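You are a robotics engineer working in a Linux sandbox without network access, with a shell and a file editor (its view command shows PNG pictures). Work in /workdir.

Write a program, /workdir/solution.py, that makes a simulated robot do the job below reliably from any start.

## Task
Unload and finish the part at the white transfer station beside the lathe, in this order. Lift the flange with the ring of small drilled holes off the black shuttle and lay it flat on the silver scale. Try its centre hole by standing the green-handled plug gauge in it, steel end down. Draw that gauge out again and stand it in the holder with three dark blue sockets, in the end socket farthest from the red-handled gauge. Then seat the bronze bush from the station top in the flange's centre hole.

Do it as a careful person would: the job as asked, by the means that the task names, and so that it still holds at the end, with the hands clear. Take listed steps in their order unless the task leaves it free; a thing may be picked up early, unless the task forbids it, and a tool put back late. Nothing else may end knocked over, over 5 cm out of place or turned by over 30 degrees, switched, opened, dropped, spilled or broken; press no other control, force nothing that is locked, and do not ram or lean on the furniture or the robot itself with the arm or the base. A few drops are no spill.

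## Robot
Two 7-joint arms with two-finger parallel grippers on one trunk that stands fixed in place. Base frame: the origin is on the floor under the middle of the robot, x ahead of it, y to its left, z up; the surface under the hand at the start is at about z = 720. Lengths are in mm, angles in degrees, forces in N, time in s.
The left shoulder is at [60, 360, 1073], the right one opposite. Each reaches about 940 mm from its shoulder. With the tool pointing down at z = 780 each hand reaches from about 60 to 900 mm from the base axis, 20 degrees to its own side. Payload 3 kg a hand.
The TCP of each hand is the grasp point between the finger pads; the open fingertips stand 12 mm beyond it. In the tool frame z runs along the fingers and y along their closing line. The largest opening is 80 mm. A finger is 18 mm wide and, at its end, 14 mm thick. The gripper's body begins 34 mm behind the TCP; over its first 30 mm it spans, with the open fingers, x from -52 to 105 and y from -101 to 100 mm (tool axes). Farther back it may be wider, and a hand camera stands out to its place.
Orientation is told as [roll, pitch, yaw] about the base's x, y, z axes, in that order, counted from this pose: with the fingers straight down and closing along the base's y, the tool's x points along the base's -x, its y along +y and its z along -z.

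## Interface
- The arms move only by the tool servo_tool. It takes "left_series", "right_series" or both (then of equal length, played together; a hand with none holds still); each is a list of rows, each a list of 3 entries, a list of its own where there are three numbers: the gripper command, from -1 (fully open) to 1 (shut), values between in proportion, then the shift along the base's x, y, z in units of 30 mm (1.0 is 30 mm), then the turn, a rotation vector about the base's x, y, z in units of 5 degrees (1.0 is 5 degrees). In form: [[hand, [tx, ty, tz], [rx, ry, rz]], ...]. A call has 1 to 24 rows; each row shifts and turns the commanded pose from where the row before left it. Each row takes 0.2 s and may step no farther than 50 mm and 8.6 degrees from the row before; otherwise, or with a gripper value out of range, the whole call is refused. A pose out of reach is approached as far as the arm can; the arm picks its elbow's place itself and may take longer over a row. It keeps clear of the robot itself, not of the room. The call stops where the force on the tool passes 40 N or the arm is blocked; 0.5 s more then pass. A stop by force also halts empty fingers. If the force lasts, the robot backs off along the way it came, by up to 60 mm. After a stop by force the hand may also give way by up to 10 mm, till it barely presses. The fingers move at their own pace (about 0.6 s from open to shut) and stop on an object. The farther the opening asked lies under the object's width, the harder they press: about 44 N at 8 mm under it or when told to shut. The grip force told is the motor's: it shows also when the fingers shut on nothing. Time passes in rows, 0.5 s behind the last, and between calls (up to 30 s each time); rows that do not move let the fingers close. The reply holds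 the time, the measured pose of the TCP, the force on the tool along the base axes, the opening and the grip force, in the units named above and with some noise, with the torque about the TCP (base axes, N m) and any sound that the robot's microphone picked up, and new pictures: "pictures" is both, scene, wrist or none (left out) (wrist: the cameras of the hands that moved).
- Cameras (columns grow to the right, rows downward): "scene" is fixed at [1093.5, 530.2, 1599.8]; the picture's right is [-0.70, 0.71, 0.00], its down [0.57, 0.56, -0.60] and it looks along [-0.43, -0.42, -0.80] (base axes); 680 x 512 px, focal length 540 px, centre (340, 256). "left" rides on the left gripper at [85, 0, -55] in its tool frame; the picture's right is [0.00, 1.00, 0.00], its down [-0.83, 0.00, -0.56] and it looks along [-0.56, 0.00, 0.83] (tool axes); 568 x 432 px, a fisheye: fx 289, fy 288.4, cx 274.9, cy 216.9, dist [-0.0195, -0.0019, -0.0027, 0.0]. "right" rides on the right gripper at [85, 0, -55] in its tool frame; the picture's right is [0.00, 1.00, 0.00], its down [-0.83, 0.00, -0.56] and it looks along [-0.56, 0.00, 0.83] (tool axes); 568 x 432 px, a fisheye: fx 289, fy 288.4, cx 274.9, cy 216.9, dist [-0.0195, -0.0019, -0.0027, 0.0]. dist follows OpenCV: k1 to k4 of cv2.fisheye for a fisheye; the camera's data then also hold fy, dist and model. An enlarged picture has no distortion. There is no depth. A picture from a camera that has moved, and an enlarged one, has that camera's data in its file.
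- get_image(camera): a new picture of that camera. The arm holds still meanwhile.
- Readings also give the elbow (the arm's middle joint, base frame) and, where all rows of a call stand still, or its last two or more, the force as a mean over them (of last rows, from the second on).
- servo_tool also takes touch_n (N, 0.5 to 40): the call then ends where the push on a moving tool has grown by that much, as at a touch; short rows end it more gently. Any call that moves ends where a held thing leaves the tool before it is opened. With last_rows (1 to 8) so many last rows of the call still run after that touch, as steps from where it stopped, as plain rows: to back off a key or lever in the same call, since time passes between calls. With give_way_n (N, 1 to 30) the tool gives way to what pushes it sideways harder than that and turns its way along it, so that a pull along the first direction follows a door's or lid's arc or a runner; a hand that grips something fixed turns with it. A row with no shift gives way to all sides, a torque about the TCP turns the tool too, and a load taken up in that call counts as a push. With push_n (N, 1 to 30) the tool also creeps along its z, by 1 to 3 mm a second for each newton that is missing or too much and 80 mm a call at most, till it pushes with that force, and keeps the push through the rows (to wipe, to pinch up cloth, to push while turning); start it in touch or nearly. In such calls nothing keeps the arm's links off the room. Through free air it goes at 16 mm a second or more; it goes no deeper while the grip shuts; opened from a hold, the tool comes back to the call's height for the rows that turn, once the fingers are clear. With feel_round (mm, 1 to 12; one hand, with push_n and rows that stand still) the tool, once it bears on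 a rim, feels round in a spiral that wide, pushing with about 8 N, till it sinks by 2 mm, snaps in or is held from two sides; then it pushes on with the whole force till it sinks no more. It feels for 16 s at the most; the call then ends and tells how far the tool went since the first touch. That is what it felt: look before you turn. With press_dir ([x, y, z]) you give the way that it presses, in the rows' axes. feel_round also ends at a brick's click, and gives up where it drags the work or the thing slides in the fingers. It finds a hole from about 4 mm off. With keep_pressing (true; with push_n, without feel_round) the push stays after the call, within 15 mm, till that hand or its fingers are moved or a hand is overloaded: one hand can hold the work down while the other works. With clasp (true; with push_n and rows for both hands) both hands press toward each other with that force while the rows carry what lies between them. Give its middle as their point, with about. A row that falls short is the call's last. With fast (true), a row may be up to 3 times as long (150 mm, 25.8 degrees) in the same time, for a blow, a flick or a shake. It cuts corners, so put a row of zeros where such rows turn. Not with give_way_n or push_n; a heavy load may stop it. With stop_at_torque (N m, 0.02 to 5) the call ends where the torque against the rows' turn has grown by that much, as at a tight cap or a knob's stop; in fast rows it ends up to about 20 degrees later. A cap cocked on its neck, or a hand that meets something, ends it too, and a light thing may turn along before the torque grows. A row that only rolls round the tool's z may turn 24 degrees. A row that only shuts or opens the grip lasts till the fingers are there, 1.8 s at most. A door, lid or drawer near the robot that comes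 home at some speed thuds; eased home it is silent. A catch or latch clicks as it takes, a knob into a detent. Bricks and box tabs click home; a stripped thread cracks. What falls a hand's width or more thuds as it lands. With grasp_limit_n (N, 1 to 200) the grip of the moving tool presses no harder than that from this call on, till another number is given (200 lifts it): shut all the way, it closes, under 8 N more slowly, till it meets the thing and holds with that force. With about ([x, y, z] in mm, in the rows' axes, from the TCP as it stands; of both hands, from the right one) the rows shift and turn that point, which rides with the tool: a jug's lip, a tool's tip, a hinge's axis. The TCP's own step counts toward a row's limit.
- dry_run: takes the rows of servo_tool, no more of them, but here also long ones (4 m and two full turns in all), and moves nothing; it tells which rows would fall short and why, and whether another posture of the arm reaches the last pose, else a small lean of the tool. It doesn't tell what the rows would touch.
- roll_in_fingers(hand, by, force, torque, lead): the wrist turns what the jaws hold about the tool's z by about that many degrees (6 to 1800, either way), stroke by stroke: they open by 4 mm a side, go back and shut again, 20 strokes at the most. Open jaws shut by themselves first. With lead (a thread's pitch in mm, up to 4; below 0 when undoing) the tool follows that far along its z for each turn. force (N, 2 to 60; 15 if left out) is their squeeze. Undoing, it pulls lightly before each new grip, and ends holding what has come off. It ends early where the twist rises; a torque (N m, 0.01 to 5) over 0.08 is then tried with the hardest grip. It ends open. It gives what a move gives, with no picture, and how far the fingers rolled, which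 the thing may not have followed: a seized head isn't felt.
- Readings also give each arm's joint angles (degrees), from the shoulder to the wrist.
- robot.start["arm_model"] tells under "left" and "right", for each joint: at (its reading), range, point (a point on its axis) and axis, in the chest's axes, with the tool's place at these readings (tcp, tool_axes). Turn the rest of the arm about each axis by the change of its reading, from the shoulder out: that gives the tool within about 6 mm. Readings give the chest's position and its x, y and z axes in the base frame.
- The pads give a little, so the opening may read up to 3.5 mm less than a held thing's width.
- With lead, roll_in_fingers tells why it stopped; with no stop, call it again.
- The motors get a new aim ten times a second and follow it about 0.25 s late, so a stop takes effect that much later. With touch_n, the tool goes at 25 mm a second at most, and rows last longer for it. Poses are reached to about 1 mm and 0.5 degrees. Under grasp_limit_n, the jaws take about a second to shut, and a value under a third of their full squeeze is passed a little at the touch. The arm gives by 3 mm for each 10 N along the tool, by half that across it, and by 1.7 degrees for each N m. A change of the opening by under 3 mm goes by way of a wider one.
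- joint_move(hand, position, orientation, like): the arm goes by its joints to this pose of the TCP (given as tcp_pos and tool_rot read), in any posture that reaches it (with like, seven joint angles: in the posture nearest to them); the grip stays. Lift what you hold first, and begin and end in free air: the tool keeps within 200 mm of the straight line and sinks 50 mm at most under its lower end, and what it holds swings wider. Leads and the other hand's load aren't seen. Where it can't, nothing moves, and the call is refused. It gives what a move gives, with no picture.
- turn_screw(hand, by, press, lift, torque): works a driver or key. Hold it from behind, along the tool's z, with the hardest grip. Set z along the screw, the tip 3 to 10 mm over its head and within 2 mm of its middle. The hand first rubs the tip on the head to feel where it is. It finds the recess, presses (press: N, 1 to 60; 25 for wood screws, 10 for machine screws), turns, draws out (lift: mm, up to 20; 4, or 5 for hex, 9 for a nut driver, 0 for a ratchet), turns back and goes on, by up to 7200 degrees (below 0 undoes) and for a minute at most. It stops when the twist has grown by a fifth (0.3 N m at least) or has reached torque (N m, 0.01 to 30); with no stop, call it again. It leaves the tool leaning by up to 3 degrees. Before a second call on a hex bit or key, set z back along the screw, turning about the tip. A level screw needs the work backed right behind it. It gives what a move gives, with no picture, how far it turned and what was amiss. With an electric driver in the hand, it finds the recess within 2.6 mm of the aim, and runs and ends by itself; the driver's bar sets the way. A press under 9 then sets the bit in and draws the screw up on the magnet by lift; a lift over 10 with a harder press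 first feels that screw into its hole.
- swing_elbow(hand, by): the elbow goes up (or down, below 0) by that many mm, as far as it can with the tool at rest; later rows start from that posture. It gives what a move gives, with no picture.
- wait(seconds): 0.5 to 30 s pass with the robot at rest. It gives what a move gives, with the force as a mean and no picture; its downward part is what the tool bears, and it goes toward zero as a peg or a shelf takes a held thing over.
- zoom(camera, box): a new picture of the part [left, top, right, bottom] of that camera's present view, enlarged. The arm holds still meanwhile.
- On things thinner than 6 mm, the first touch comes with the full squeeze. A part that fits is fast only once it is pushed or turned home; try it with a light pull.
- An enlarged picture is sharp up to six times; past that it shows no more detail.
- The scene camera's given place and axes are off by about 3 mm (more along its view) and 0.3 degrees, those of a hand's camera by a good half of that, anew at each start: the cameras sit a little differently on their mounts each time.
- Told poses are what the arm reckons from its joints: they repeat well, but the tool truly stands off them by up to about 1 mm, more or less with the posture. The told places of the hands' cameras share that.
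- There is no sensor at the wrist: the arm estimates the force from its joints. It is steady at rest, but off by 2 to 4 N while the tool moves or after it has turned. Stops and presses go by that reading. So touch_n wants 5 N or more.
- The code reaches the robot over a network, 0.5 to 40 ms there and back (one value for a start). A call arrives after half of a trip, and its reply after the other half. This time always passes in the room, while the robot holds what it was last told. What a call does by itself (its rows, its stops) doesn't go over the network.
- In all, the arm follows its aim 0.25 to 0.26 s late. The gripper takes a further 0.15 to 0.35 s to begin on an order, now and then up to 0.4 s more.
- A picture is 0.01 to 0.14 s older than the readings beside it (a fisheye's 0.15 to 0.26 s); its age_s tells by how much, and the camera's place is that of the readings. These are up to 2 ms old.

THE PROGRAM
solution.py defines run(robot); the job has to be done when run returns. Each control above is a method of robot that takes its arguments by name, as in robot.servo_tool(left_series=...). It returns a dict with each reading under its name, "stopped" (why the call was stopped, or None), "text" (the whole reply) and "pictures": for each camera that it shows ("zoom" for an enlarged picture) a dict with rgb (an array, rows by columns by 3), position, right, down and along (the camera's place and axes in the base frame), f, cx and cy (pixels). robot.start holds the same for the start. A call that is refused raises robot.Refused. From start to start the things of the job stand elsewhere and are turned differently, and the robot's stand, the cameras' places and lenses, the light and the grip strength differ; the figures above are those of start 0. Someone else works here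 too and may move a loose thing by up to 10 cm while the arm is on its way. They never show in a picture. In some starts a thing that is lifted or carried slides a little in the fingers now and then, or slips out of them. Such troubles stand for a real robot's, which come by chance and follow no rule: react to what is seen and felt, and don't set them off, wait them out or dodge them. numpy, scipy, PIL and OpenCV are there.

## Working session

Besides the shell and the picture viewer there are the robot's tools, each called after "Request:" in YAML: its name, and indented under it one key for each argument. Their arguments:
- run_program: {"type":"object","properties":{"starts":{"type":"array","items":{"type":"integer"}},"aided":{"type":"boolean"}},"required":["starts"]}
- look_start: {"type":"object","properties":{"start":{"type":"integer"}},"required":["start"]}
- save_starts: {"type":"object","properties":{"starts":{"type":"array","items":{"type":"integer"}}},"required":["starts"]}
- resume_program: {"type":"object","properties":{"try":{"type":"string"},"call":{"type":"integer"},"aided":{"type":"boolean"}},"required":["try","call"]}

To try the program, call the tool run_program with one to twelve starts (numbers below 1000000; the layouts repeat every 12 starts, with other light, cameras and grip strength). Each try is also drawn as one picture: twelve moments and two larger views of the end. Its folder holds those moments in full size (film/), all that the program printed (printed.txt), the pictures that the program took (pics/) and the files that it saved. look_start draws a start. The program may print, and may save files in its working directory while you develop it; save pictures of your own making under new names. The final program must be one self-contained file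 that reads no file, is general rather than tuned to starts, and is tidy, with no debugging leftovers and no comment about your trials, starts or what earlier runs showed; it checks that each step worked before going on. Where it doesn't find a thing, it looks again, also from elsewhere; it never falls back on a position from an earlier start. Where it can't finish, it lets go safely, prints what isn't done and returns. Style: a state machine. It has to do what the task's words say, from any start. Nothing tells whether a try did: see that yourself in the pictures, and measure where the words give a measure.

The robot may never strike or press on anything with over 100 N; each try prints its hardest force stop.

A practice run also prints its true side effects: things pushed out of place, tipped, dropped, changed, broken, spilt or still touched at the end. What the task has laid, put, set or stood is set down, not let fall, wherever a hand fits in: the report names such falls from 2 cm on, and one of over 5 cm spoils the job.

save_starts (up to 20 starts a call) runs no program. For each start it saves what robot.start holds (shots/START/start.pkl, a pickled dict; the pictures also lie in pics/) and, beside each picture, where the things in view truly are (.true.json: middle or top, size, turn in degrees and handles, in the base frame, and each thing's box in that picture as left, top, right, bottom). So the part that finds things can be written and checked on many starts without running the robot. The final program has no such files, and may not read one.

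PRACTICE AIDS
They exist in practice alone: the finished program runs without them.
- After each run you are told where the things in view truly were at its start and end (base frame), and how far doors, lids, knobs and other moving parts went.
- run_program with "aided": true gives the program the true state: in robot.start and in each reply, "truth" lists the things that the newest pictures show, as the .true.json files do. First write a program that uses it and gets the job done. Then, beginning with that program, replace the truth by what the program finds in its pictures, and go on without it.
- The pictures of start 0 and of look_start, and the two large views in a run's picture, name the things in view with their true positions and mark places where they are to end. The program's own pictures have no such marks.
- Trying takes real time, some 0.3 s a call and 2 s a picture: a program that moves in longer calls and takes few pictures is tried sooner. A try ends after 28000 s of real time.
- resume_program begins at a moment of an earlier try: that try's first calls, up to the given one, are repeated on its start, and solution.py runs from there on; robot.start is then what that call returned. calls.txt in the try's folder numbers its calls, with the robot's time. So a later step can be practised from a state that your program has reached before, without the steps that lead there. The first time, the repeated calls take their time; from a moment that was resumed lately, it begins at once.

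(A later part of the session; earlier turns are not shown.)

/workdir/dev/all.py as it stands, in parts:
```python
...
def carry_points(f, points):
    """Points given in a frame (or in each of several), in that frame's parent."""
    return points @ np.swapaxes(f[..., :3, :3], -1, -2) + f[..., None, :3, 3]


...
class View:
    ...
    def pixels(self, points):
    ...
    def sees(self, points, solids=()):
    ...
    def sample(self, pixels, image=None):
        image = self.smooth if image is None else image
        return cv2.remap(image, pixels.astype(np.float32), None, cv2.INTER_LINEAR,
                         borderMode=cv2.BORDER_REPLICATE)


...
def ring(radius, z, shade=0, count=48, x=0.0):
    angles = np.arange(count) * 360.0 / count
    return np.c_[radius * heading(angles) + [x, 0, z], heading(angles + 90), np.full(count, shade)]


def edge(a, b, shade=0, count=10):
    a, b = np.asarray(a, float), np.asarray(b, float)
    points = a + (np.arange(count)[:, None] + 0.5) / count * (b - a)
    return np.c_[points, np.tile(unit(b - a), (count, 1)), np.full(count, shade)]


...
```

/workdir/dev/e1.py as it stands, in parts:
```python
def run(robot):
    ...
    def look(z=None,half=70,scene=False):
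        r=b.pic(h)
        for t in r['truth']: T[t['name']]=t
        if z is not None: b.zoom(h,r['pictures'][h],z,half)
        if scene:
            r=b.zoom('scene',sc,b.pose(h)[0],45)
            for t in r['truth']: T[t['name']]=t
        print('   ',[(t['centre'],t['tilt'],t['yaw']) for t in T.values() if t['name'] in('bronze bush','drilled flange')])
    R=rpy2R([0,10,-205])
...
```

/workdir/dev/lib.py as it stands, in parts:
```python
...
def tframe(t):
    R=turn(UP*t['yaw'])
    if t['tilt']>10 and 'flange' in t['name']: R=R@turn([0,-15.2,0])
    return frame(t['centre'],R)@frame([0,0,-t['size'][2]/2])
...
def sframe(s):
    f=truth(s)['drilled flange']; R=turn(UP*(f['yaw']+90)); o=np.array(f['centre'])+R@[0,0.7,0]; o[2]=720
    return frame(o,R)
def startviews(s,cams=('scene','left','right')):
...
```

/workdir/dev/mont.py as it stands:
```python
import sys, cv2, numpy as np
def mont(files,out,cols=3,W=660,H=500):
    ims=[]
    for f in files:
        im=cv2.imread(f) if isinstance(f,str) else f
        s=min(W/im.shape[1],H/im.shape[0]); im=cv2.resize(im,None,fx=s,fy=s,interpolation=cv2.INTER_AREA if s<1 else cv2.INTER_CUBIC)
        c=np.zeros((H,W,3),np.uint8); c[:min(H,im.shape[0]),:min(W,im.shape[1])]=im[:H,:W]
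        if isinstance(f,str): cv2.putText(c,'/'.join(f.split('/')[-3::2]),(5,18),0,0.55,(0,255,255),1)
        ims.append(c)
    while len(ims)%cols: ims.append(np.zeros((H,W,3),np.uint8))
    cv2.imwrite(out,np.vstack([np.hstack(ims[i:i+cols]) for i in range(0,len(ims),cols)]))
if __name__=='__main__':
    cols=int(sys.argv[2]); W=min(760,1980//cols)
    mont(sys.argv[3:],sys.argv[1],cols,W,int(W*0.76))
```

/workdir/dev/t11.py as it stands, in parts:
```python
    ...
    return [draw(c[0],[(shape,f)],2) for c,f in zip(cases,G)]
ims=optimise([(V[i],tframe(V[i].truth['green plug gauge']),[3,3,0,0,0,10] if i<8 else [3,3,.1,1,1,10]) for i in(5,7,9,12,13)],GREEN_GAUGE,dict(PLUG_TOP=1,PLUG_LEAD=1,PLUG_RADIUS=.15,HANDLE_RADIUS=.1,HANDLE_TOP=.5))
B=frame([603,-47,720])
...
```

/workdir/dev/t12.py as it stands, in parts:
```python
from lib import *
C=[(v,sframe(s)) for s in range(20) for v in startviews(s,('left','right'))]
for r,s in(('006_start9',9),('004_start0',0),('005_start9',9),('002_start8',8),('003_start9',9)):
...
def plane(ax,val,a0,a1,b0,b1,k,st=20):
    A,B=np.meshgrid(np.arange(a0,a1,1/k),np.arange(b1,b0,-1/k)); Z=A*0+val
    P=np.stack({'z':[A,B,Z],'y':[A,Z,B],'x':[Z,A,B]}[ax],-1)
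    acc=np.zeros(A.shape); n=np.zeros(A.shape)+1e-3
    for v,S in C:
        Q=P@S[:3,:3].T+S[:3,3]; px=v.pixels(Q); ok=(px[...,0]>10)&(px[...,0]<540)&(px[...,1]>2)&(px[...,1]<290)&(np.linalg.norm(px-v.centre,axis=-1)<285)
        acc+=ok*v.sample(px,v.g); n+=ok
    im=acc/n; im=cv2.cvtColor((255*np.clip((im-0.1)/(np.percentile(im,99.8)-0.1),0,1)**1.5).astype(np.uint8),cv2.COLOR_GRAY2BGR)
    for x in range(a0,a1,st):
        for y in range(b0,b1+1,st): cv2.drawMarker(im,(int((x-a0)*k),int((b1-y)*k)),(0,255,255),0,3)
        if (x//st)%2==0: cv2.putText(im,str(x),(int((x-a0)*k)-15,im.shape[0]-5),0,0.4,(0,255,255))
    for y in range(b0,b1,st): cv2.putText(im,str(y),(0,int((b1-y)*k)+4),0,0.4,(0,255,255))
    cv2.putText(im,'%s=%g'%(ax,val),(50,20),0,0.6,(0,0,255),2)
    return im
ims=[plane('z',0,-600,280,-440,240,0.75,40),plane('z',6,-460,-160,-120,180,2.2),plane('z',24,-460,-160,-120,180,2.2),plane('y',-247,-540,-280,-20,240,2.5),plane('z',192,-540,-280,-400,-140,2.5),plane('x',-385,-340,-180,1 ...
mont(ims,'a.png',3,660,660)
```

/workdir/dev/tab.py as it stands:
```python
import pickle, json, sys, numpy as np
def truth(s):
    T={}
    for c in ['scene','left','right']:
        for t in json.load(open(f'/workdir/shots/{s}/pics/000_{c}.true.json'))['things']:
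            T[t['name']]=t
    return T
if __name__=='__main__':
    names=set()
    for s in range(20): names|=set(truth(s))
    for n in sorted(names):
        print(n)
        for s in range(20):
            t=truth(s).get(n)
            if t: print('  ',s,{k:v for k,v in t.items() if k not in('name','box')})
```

View /workdir/dev/a.png

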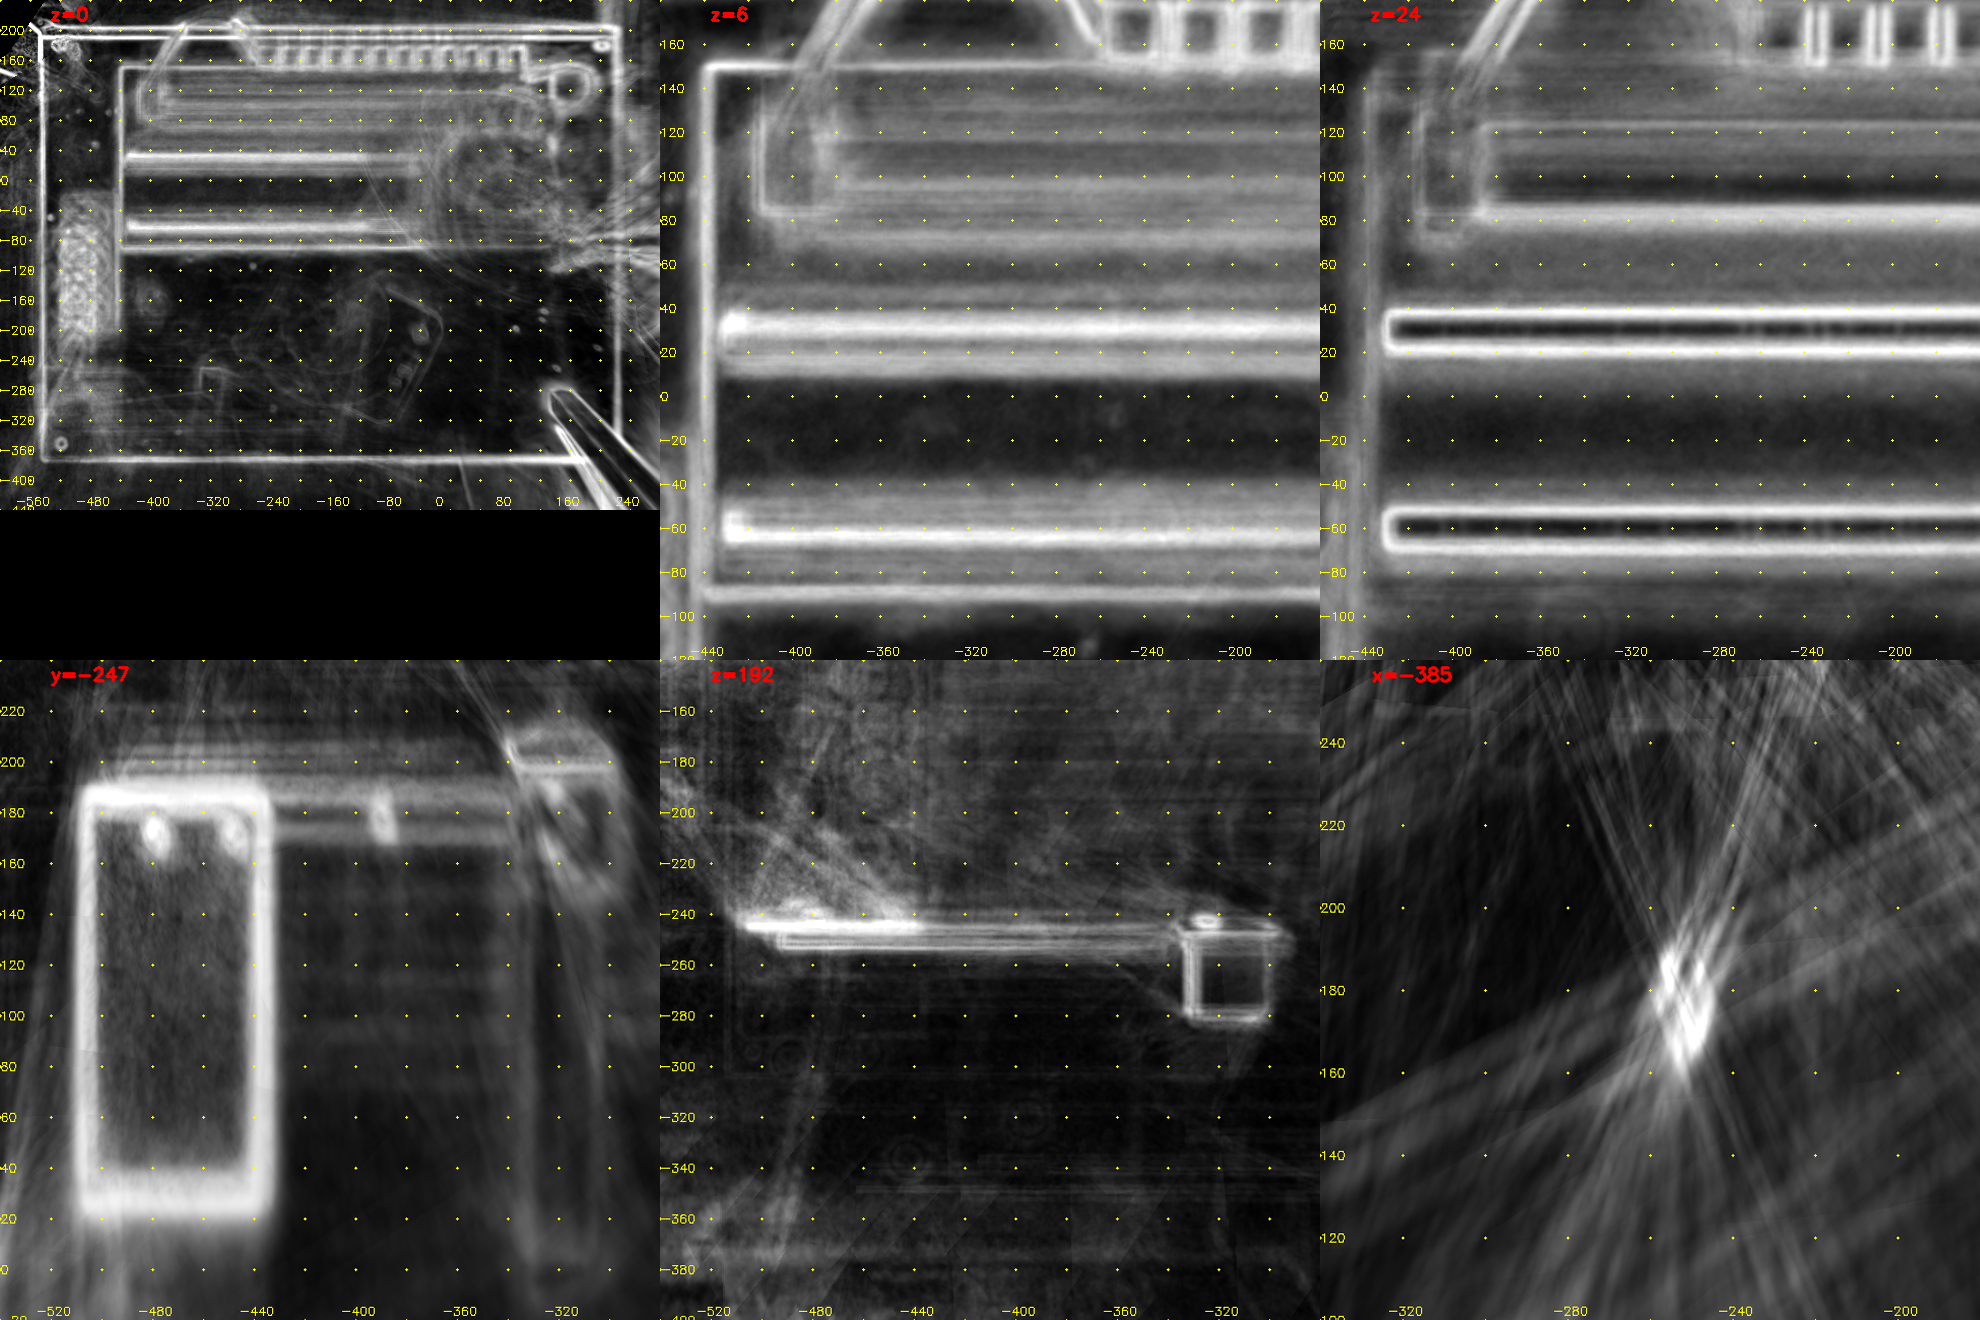

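```bash
cd /workdir/dev; python3 - <<'E'
s=open('t12.py').read()
s=s[:s.index('ims=[plane')].replace("startviews(s,('left','right'))","startviews(s)").replace("ok=(px[...,0]>10)","ok=(px[...,0]>0)&(px[...,0]<680)&(px[...,1]>0)&(px[...,1]<512) if v.cam=='scene' else (px[...,0]>10)").replace("acc+=ok*","ok=ok*(3 if v.cam=='scene' else 1); acc+=ok*").replace("px[...,1]<290","px[...,1]<400")
s+="""ims=[plane('x',140,-380,-40,-20,260,1.9),plane('x',165,-380,-40,-20,260,1.9),plane('y',-285,20,280,-20,260,2.3),plane('z',205,20,280,-400,-140,2.5),plane('z',110,20,280,-400,-140,2.5),plane('z',0,20,280,-380,-40,1.9),plane('z',62,-100,240,-160,200,1.8),plane('y',102,-460,-160,-20,160,2.2),plane('y',102,-100,240,-20,160,1.9)]
mont(ims,'a.png',3,660,660)
"""
open('t13.py','w').write(s)
E
python3 t13.py
```

```text
(no output)
```

View /workdir/dev/a.png

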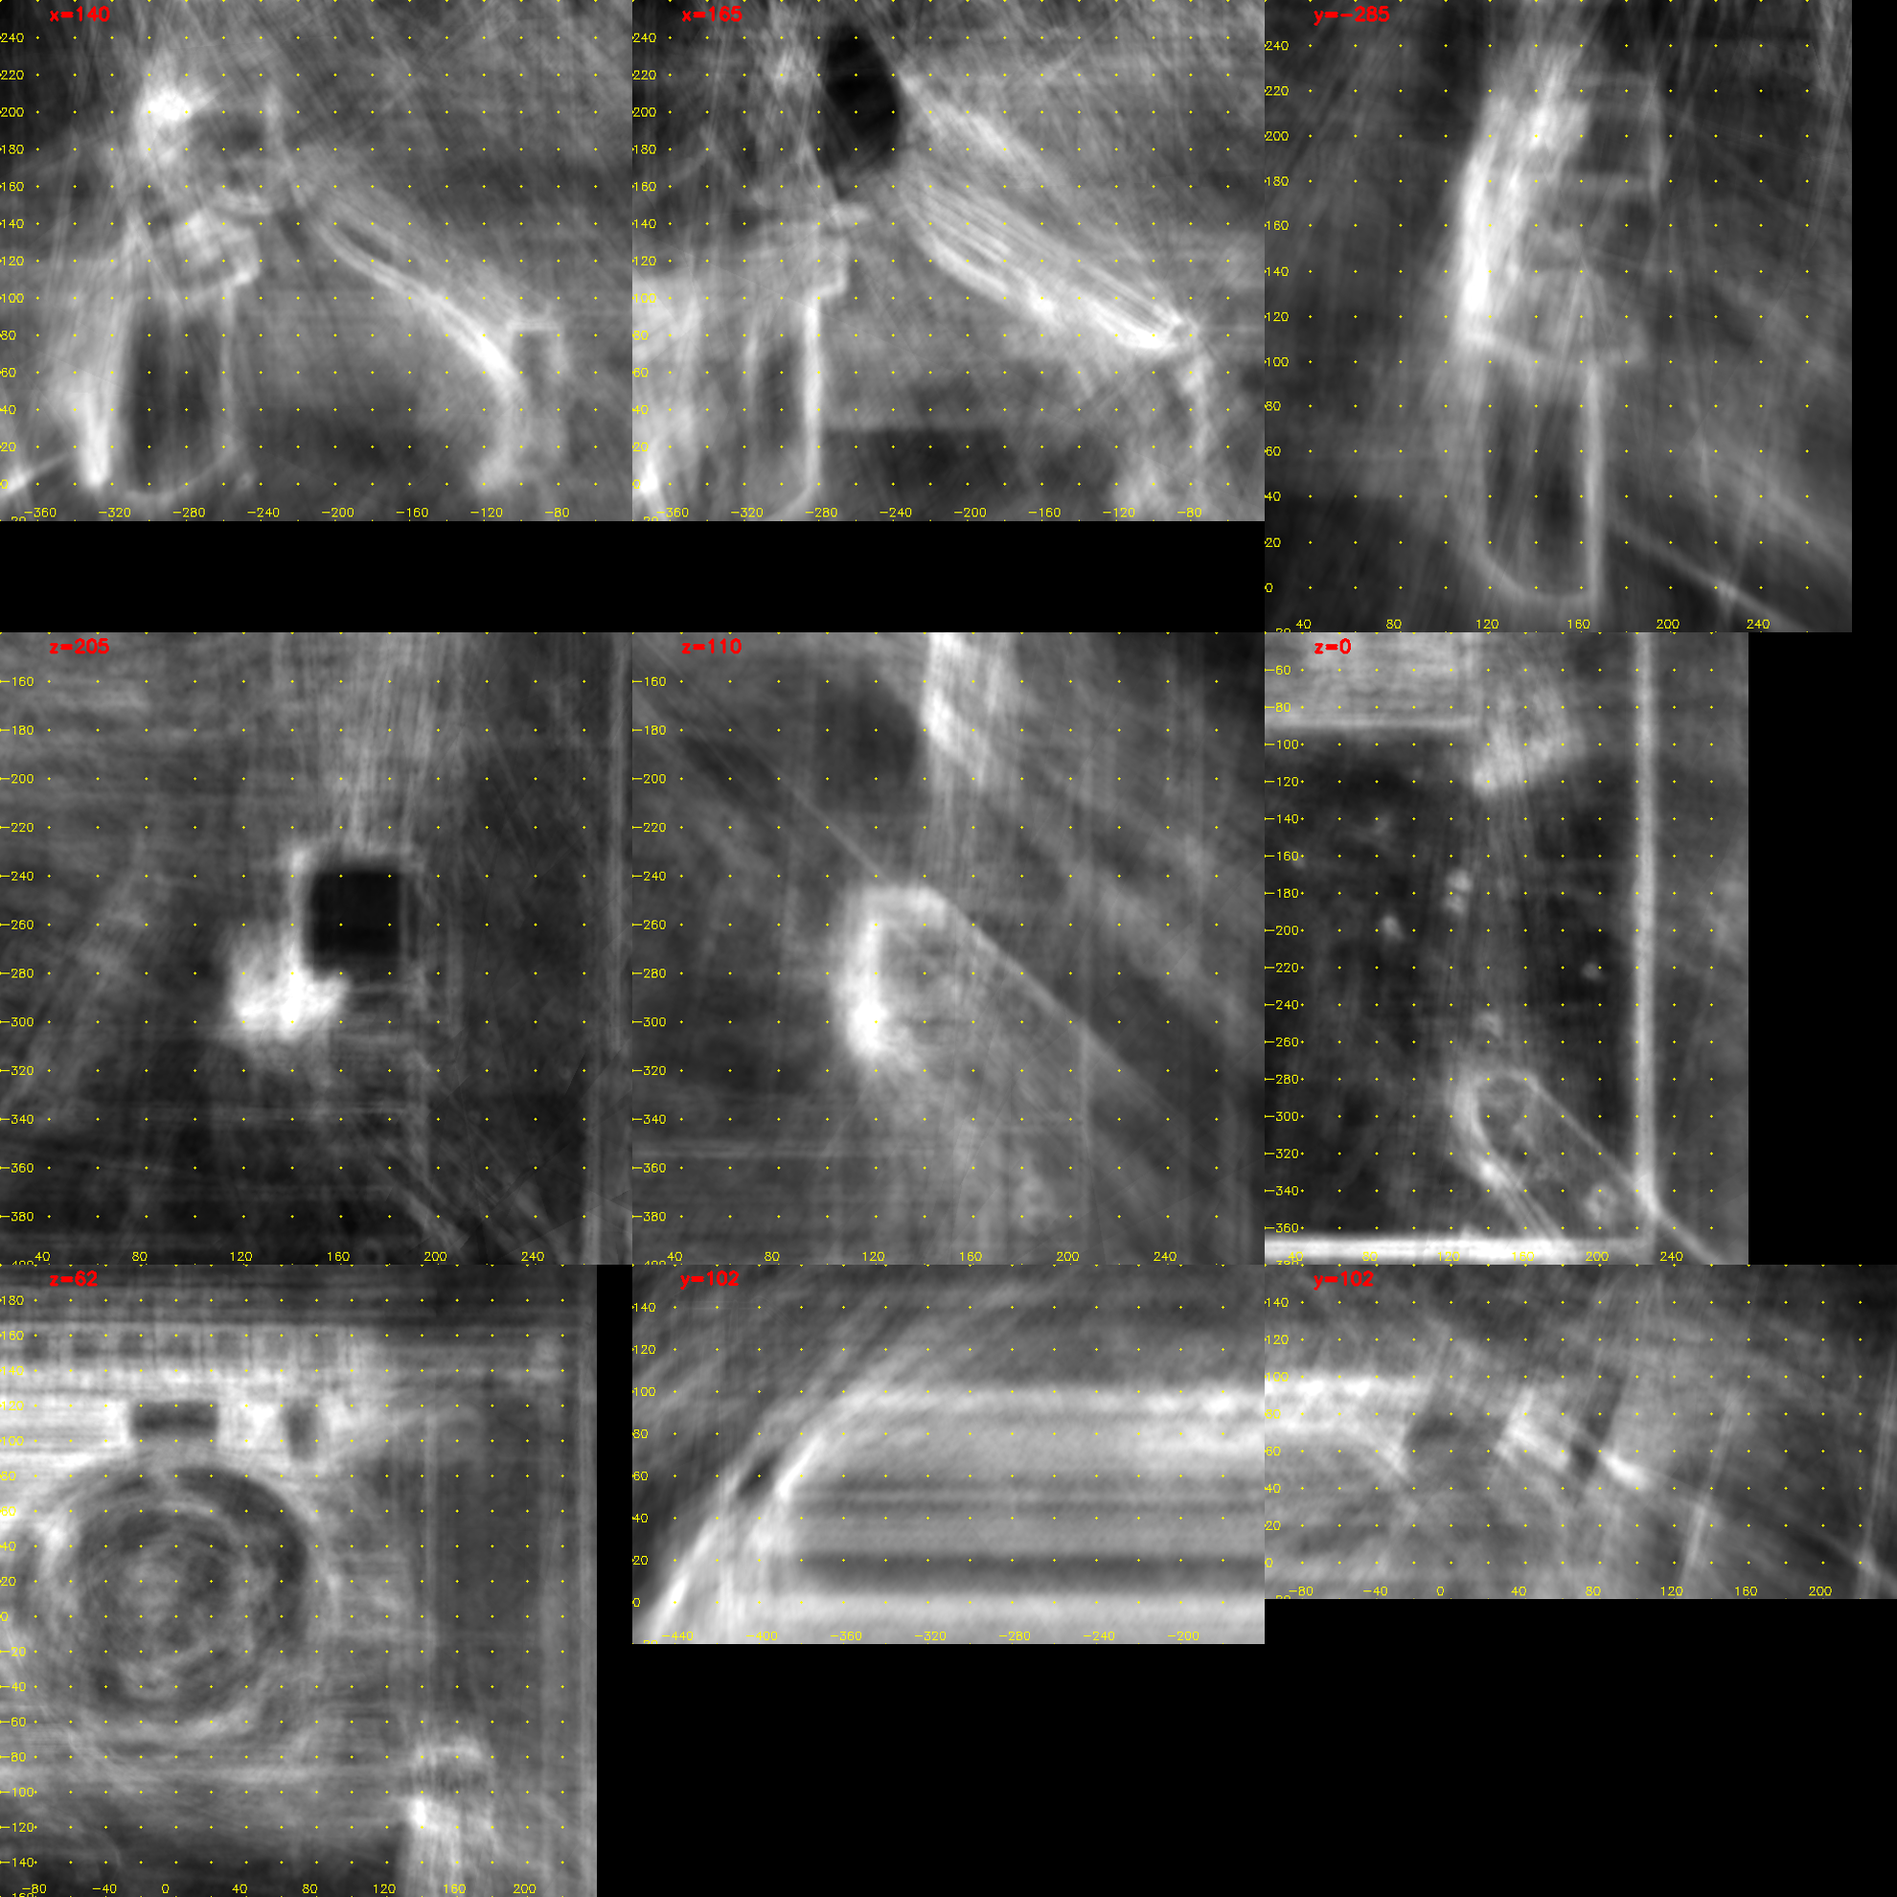

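```bash
cd /workdir/dev; cat > t14.py <<'E'
from lib import *
R={}
for s in range(20):
    T=truth(s); S=sframe(s)
    for v in startviews(s):
        px=v.smooth.reshape(-1,3); px=px[(px.min(1)>25)&(px.max(1)<240)]; cast=np.median(px/px.mean(1,keepdims=True),0)
        R.setdefault('cast',[]).append(cast)
        hsv=cv2.cvtColor((v.smooth/cast/255).astype(np.float32),cv2.COLOR_RGB2HSV)
        P={'table':carry_points(S,edge((-250,-340,0),(100,-350,0))[:,:3]),'plate':carry_points(S,edge((-470,-244,60),(-470,-244,160))[:,:3])}
        for n,k,o in(('green plug gauge','green',edge((0,0,50),(0,0,100))),('red plug gauge','red',edge((0,0,50),(0,0,100))),('bronze bush','bush',ring(14.2,28)),('gauge holder','blue',ring(22,33)),('gauge holder','base',np.array([[x,y,8.] for x in(-85,85) for y in(-30,30)]))):
            if n in T: P[k]=carry_points(tframe(T[n]),o[:,:3])
        for k,p in P.items():
            if v.sees(p).all():
                c=v.sample(np.round(v.pixels(p))[None],hsv)[0]; c[:,0]=(c[:,0]+60)%360-60
                R.setdefault(k,[]).append(np.median(c,0))
for k,a in R.items():
    print(k,len(a)); print(np.percentile(a,[0,3,10,50,90,97,100],axis=0).T)
E
python3 t14.py
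```

```text
cast 60
[[0.94 0.98 1.01 1.06 1.11 1.13 1.15]
 [0.98 0.98 0.99 1.   1.01 1.02 1.02]
 [0.85 0.88 0.89 0.94 0.99 1.03 1.05]]
table 36
[[ -3.93   8.35  39.86 209.29 229.73 235.44 236.12]
 [  0.01   0.01   0.01   0.03   0.06   0.08   0.08]
 [  0.27   0.27   0.31   0.38   0.51   0.6    0.62]]
plate 35
[[  6.03   9.95  21.83  26.93  30.76 119.37 230.52]
 [  0.05   0.06   0.11   0.88   0.97   1.     1.  ]
 [  0.13   0.4    0.44   0.66   0.89   0.94   0.96]]
green 34
[[130.48 131.89 133.39 137.73 141.74 142.5  144.43]
 [  0.34   0.37   0.44   0.58   0.64   0.69   0.71]
 [  0.14   0.16   0.17   0.22   0.3    0.36   0.41]]
red 38
[[ -3.49   0.13   0.29   1.95   3.72   5.13 112.21]
 [  0.05   0.23   0.36   0.74   0.8    0.87   0.91]
 [  0.23   0.24   0.26   0.36   0.45   0.53   0.57]]
bush 52
[[25.25 26.51 29.4  33.17 34.44 34.9  35.19]
 [ 0.25  0.33  0.41  0.54  0.63  0.65  0.89]
 [ 0.21  0.22  0.24  0.33  0.45  0.56  0.58]]
blue 41
[[214.92 216.57 217.7  219.89 222.73 223.86 226.89]
 [  0.08   0.1    0.21   0.29   0.36   0.39   0.39]
 [  0.1    0.12   0.16   0.19   0.25   0.3    0.38]]
base 35
[[ 14.85  16.4   19.09  25.94 115.15 122.73 220.29]
 [  0.05   0.11   0.17   0.39   0.49   0.51   0.53]
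 [  0.18   0.19   0.21   0.27   0.36   0.38   0.38]]
```

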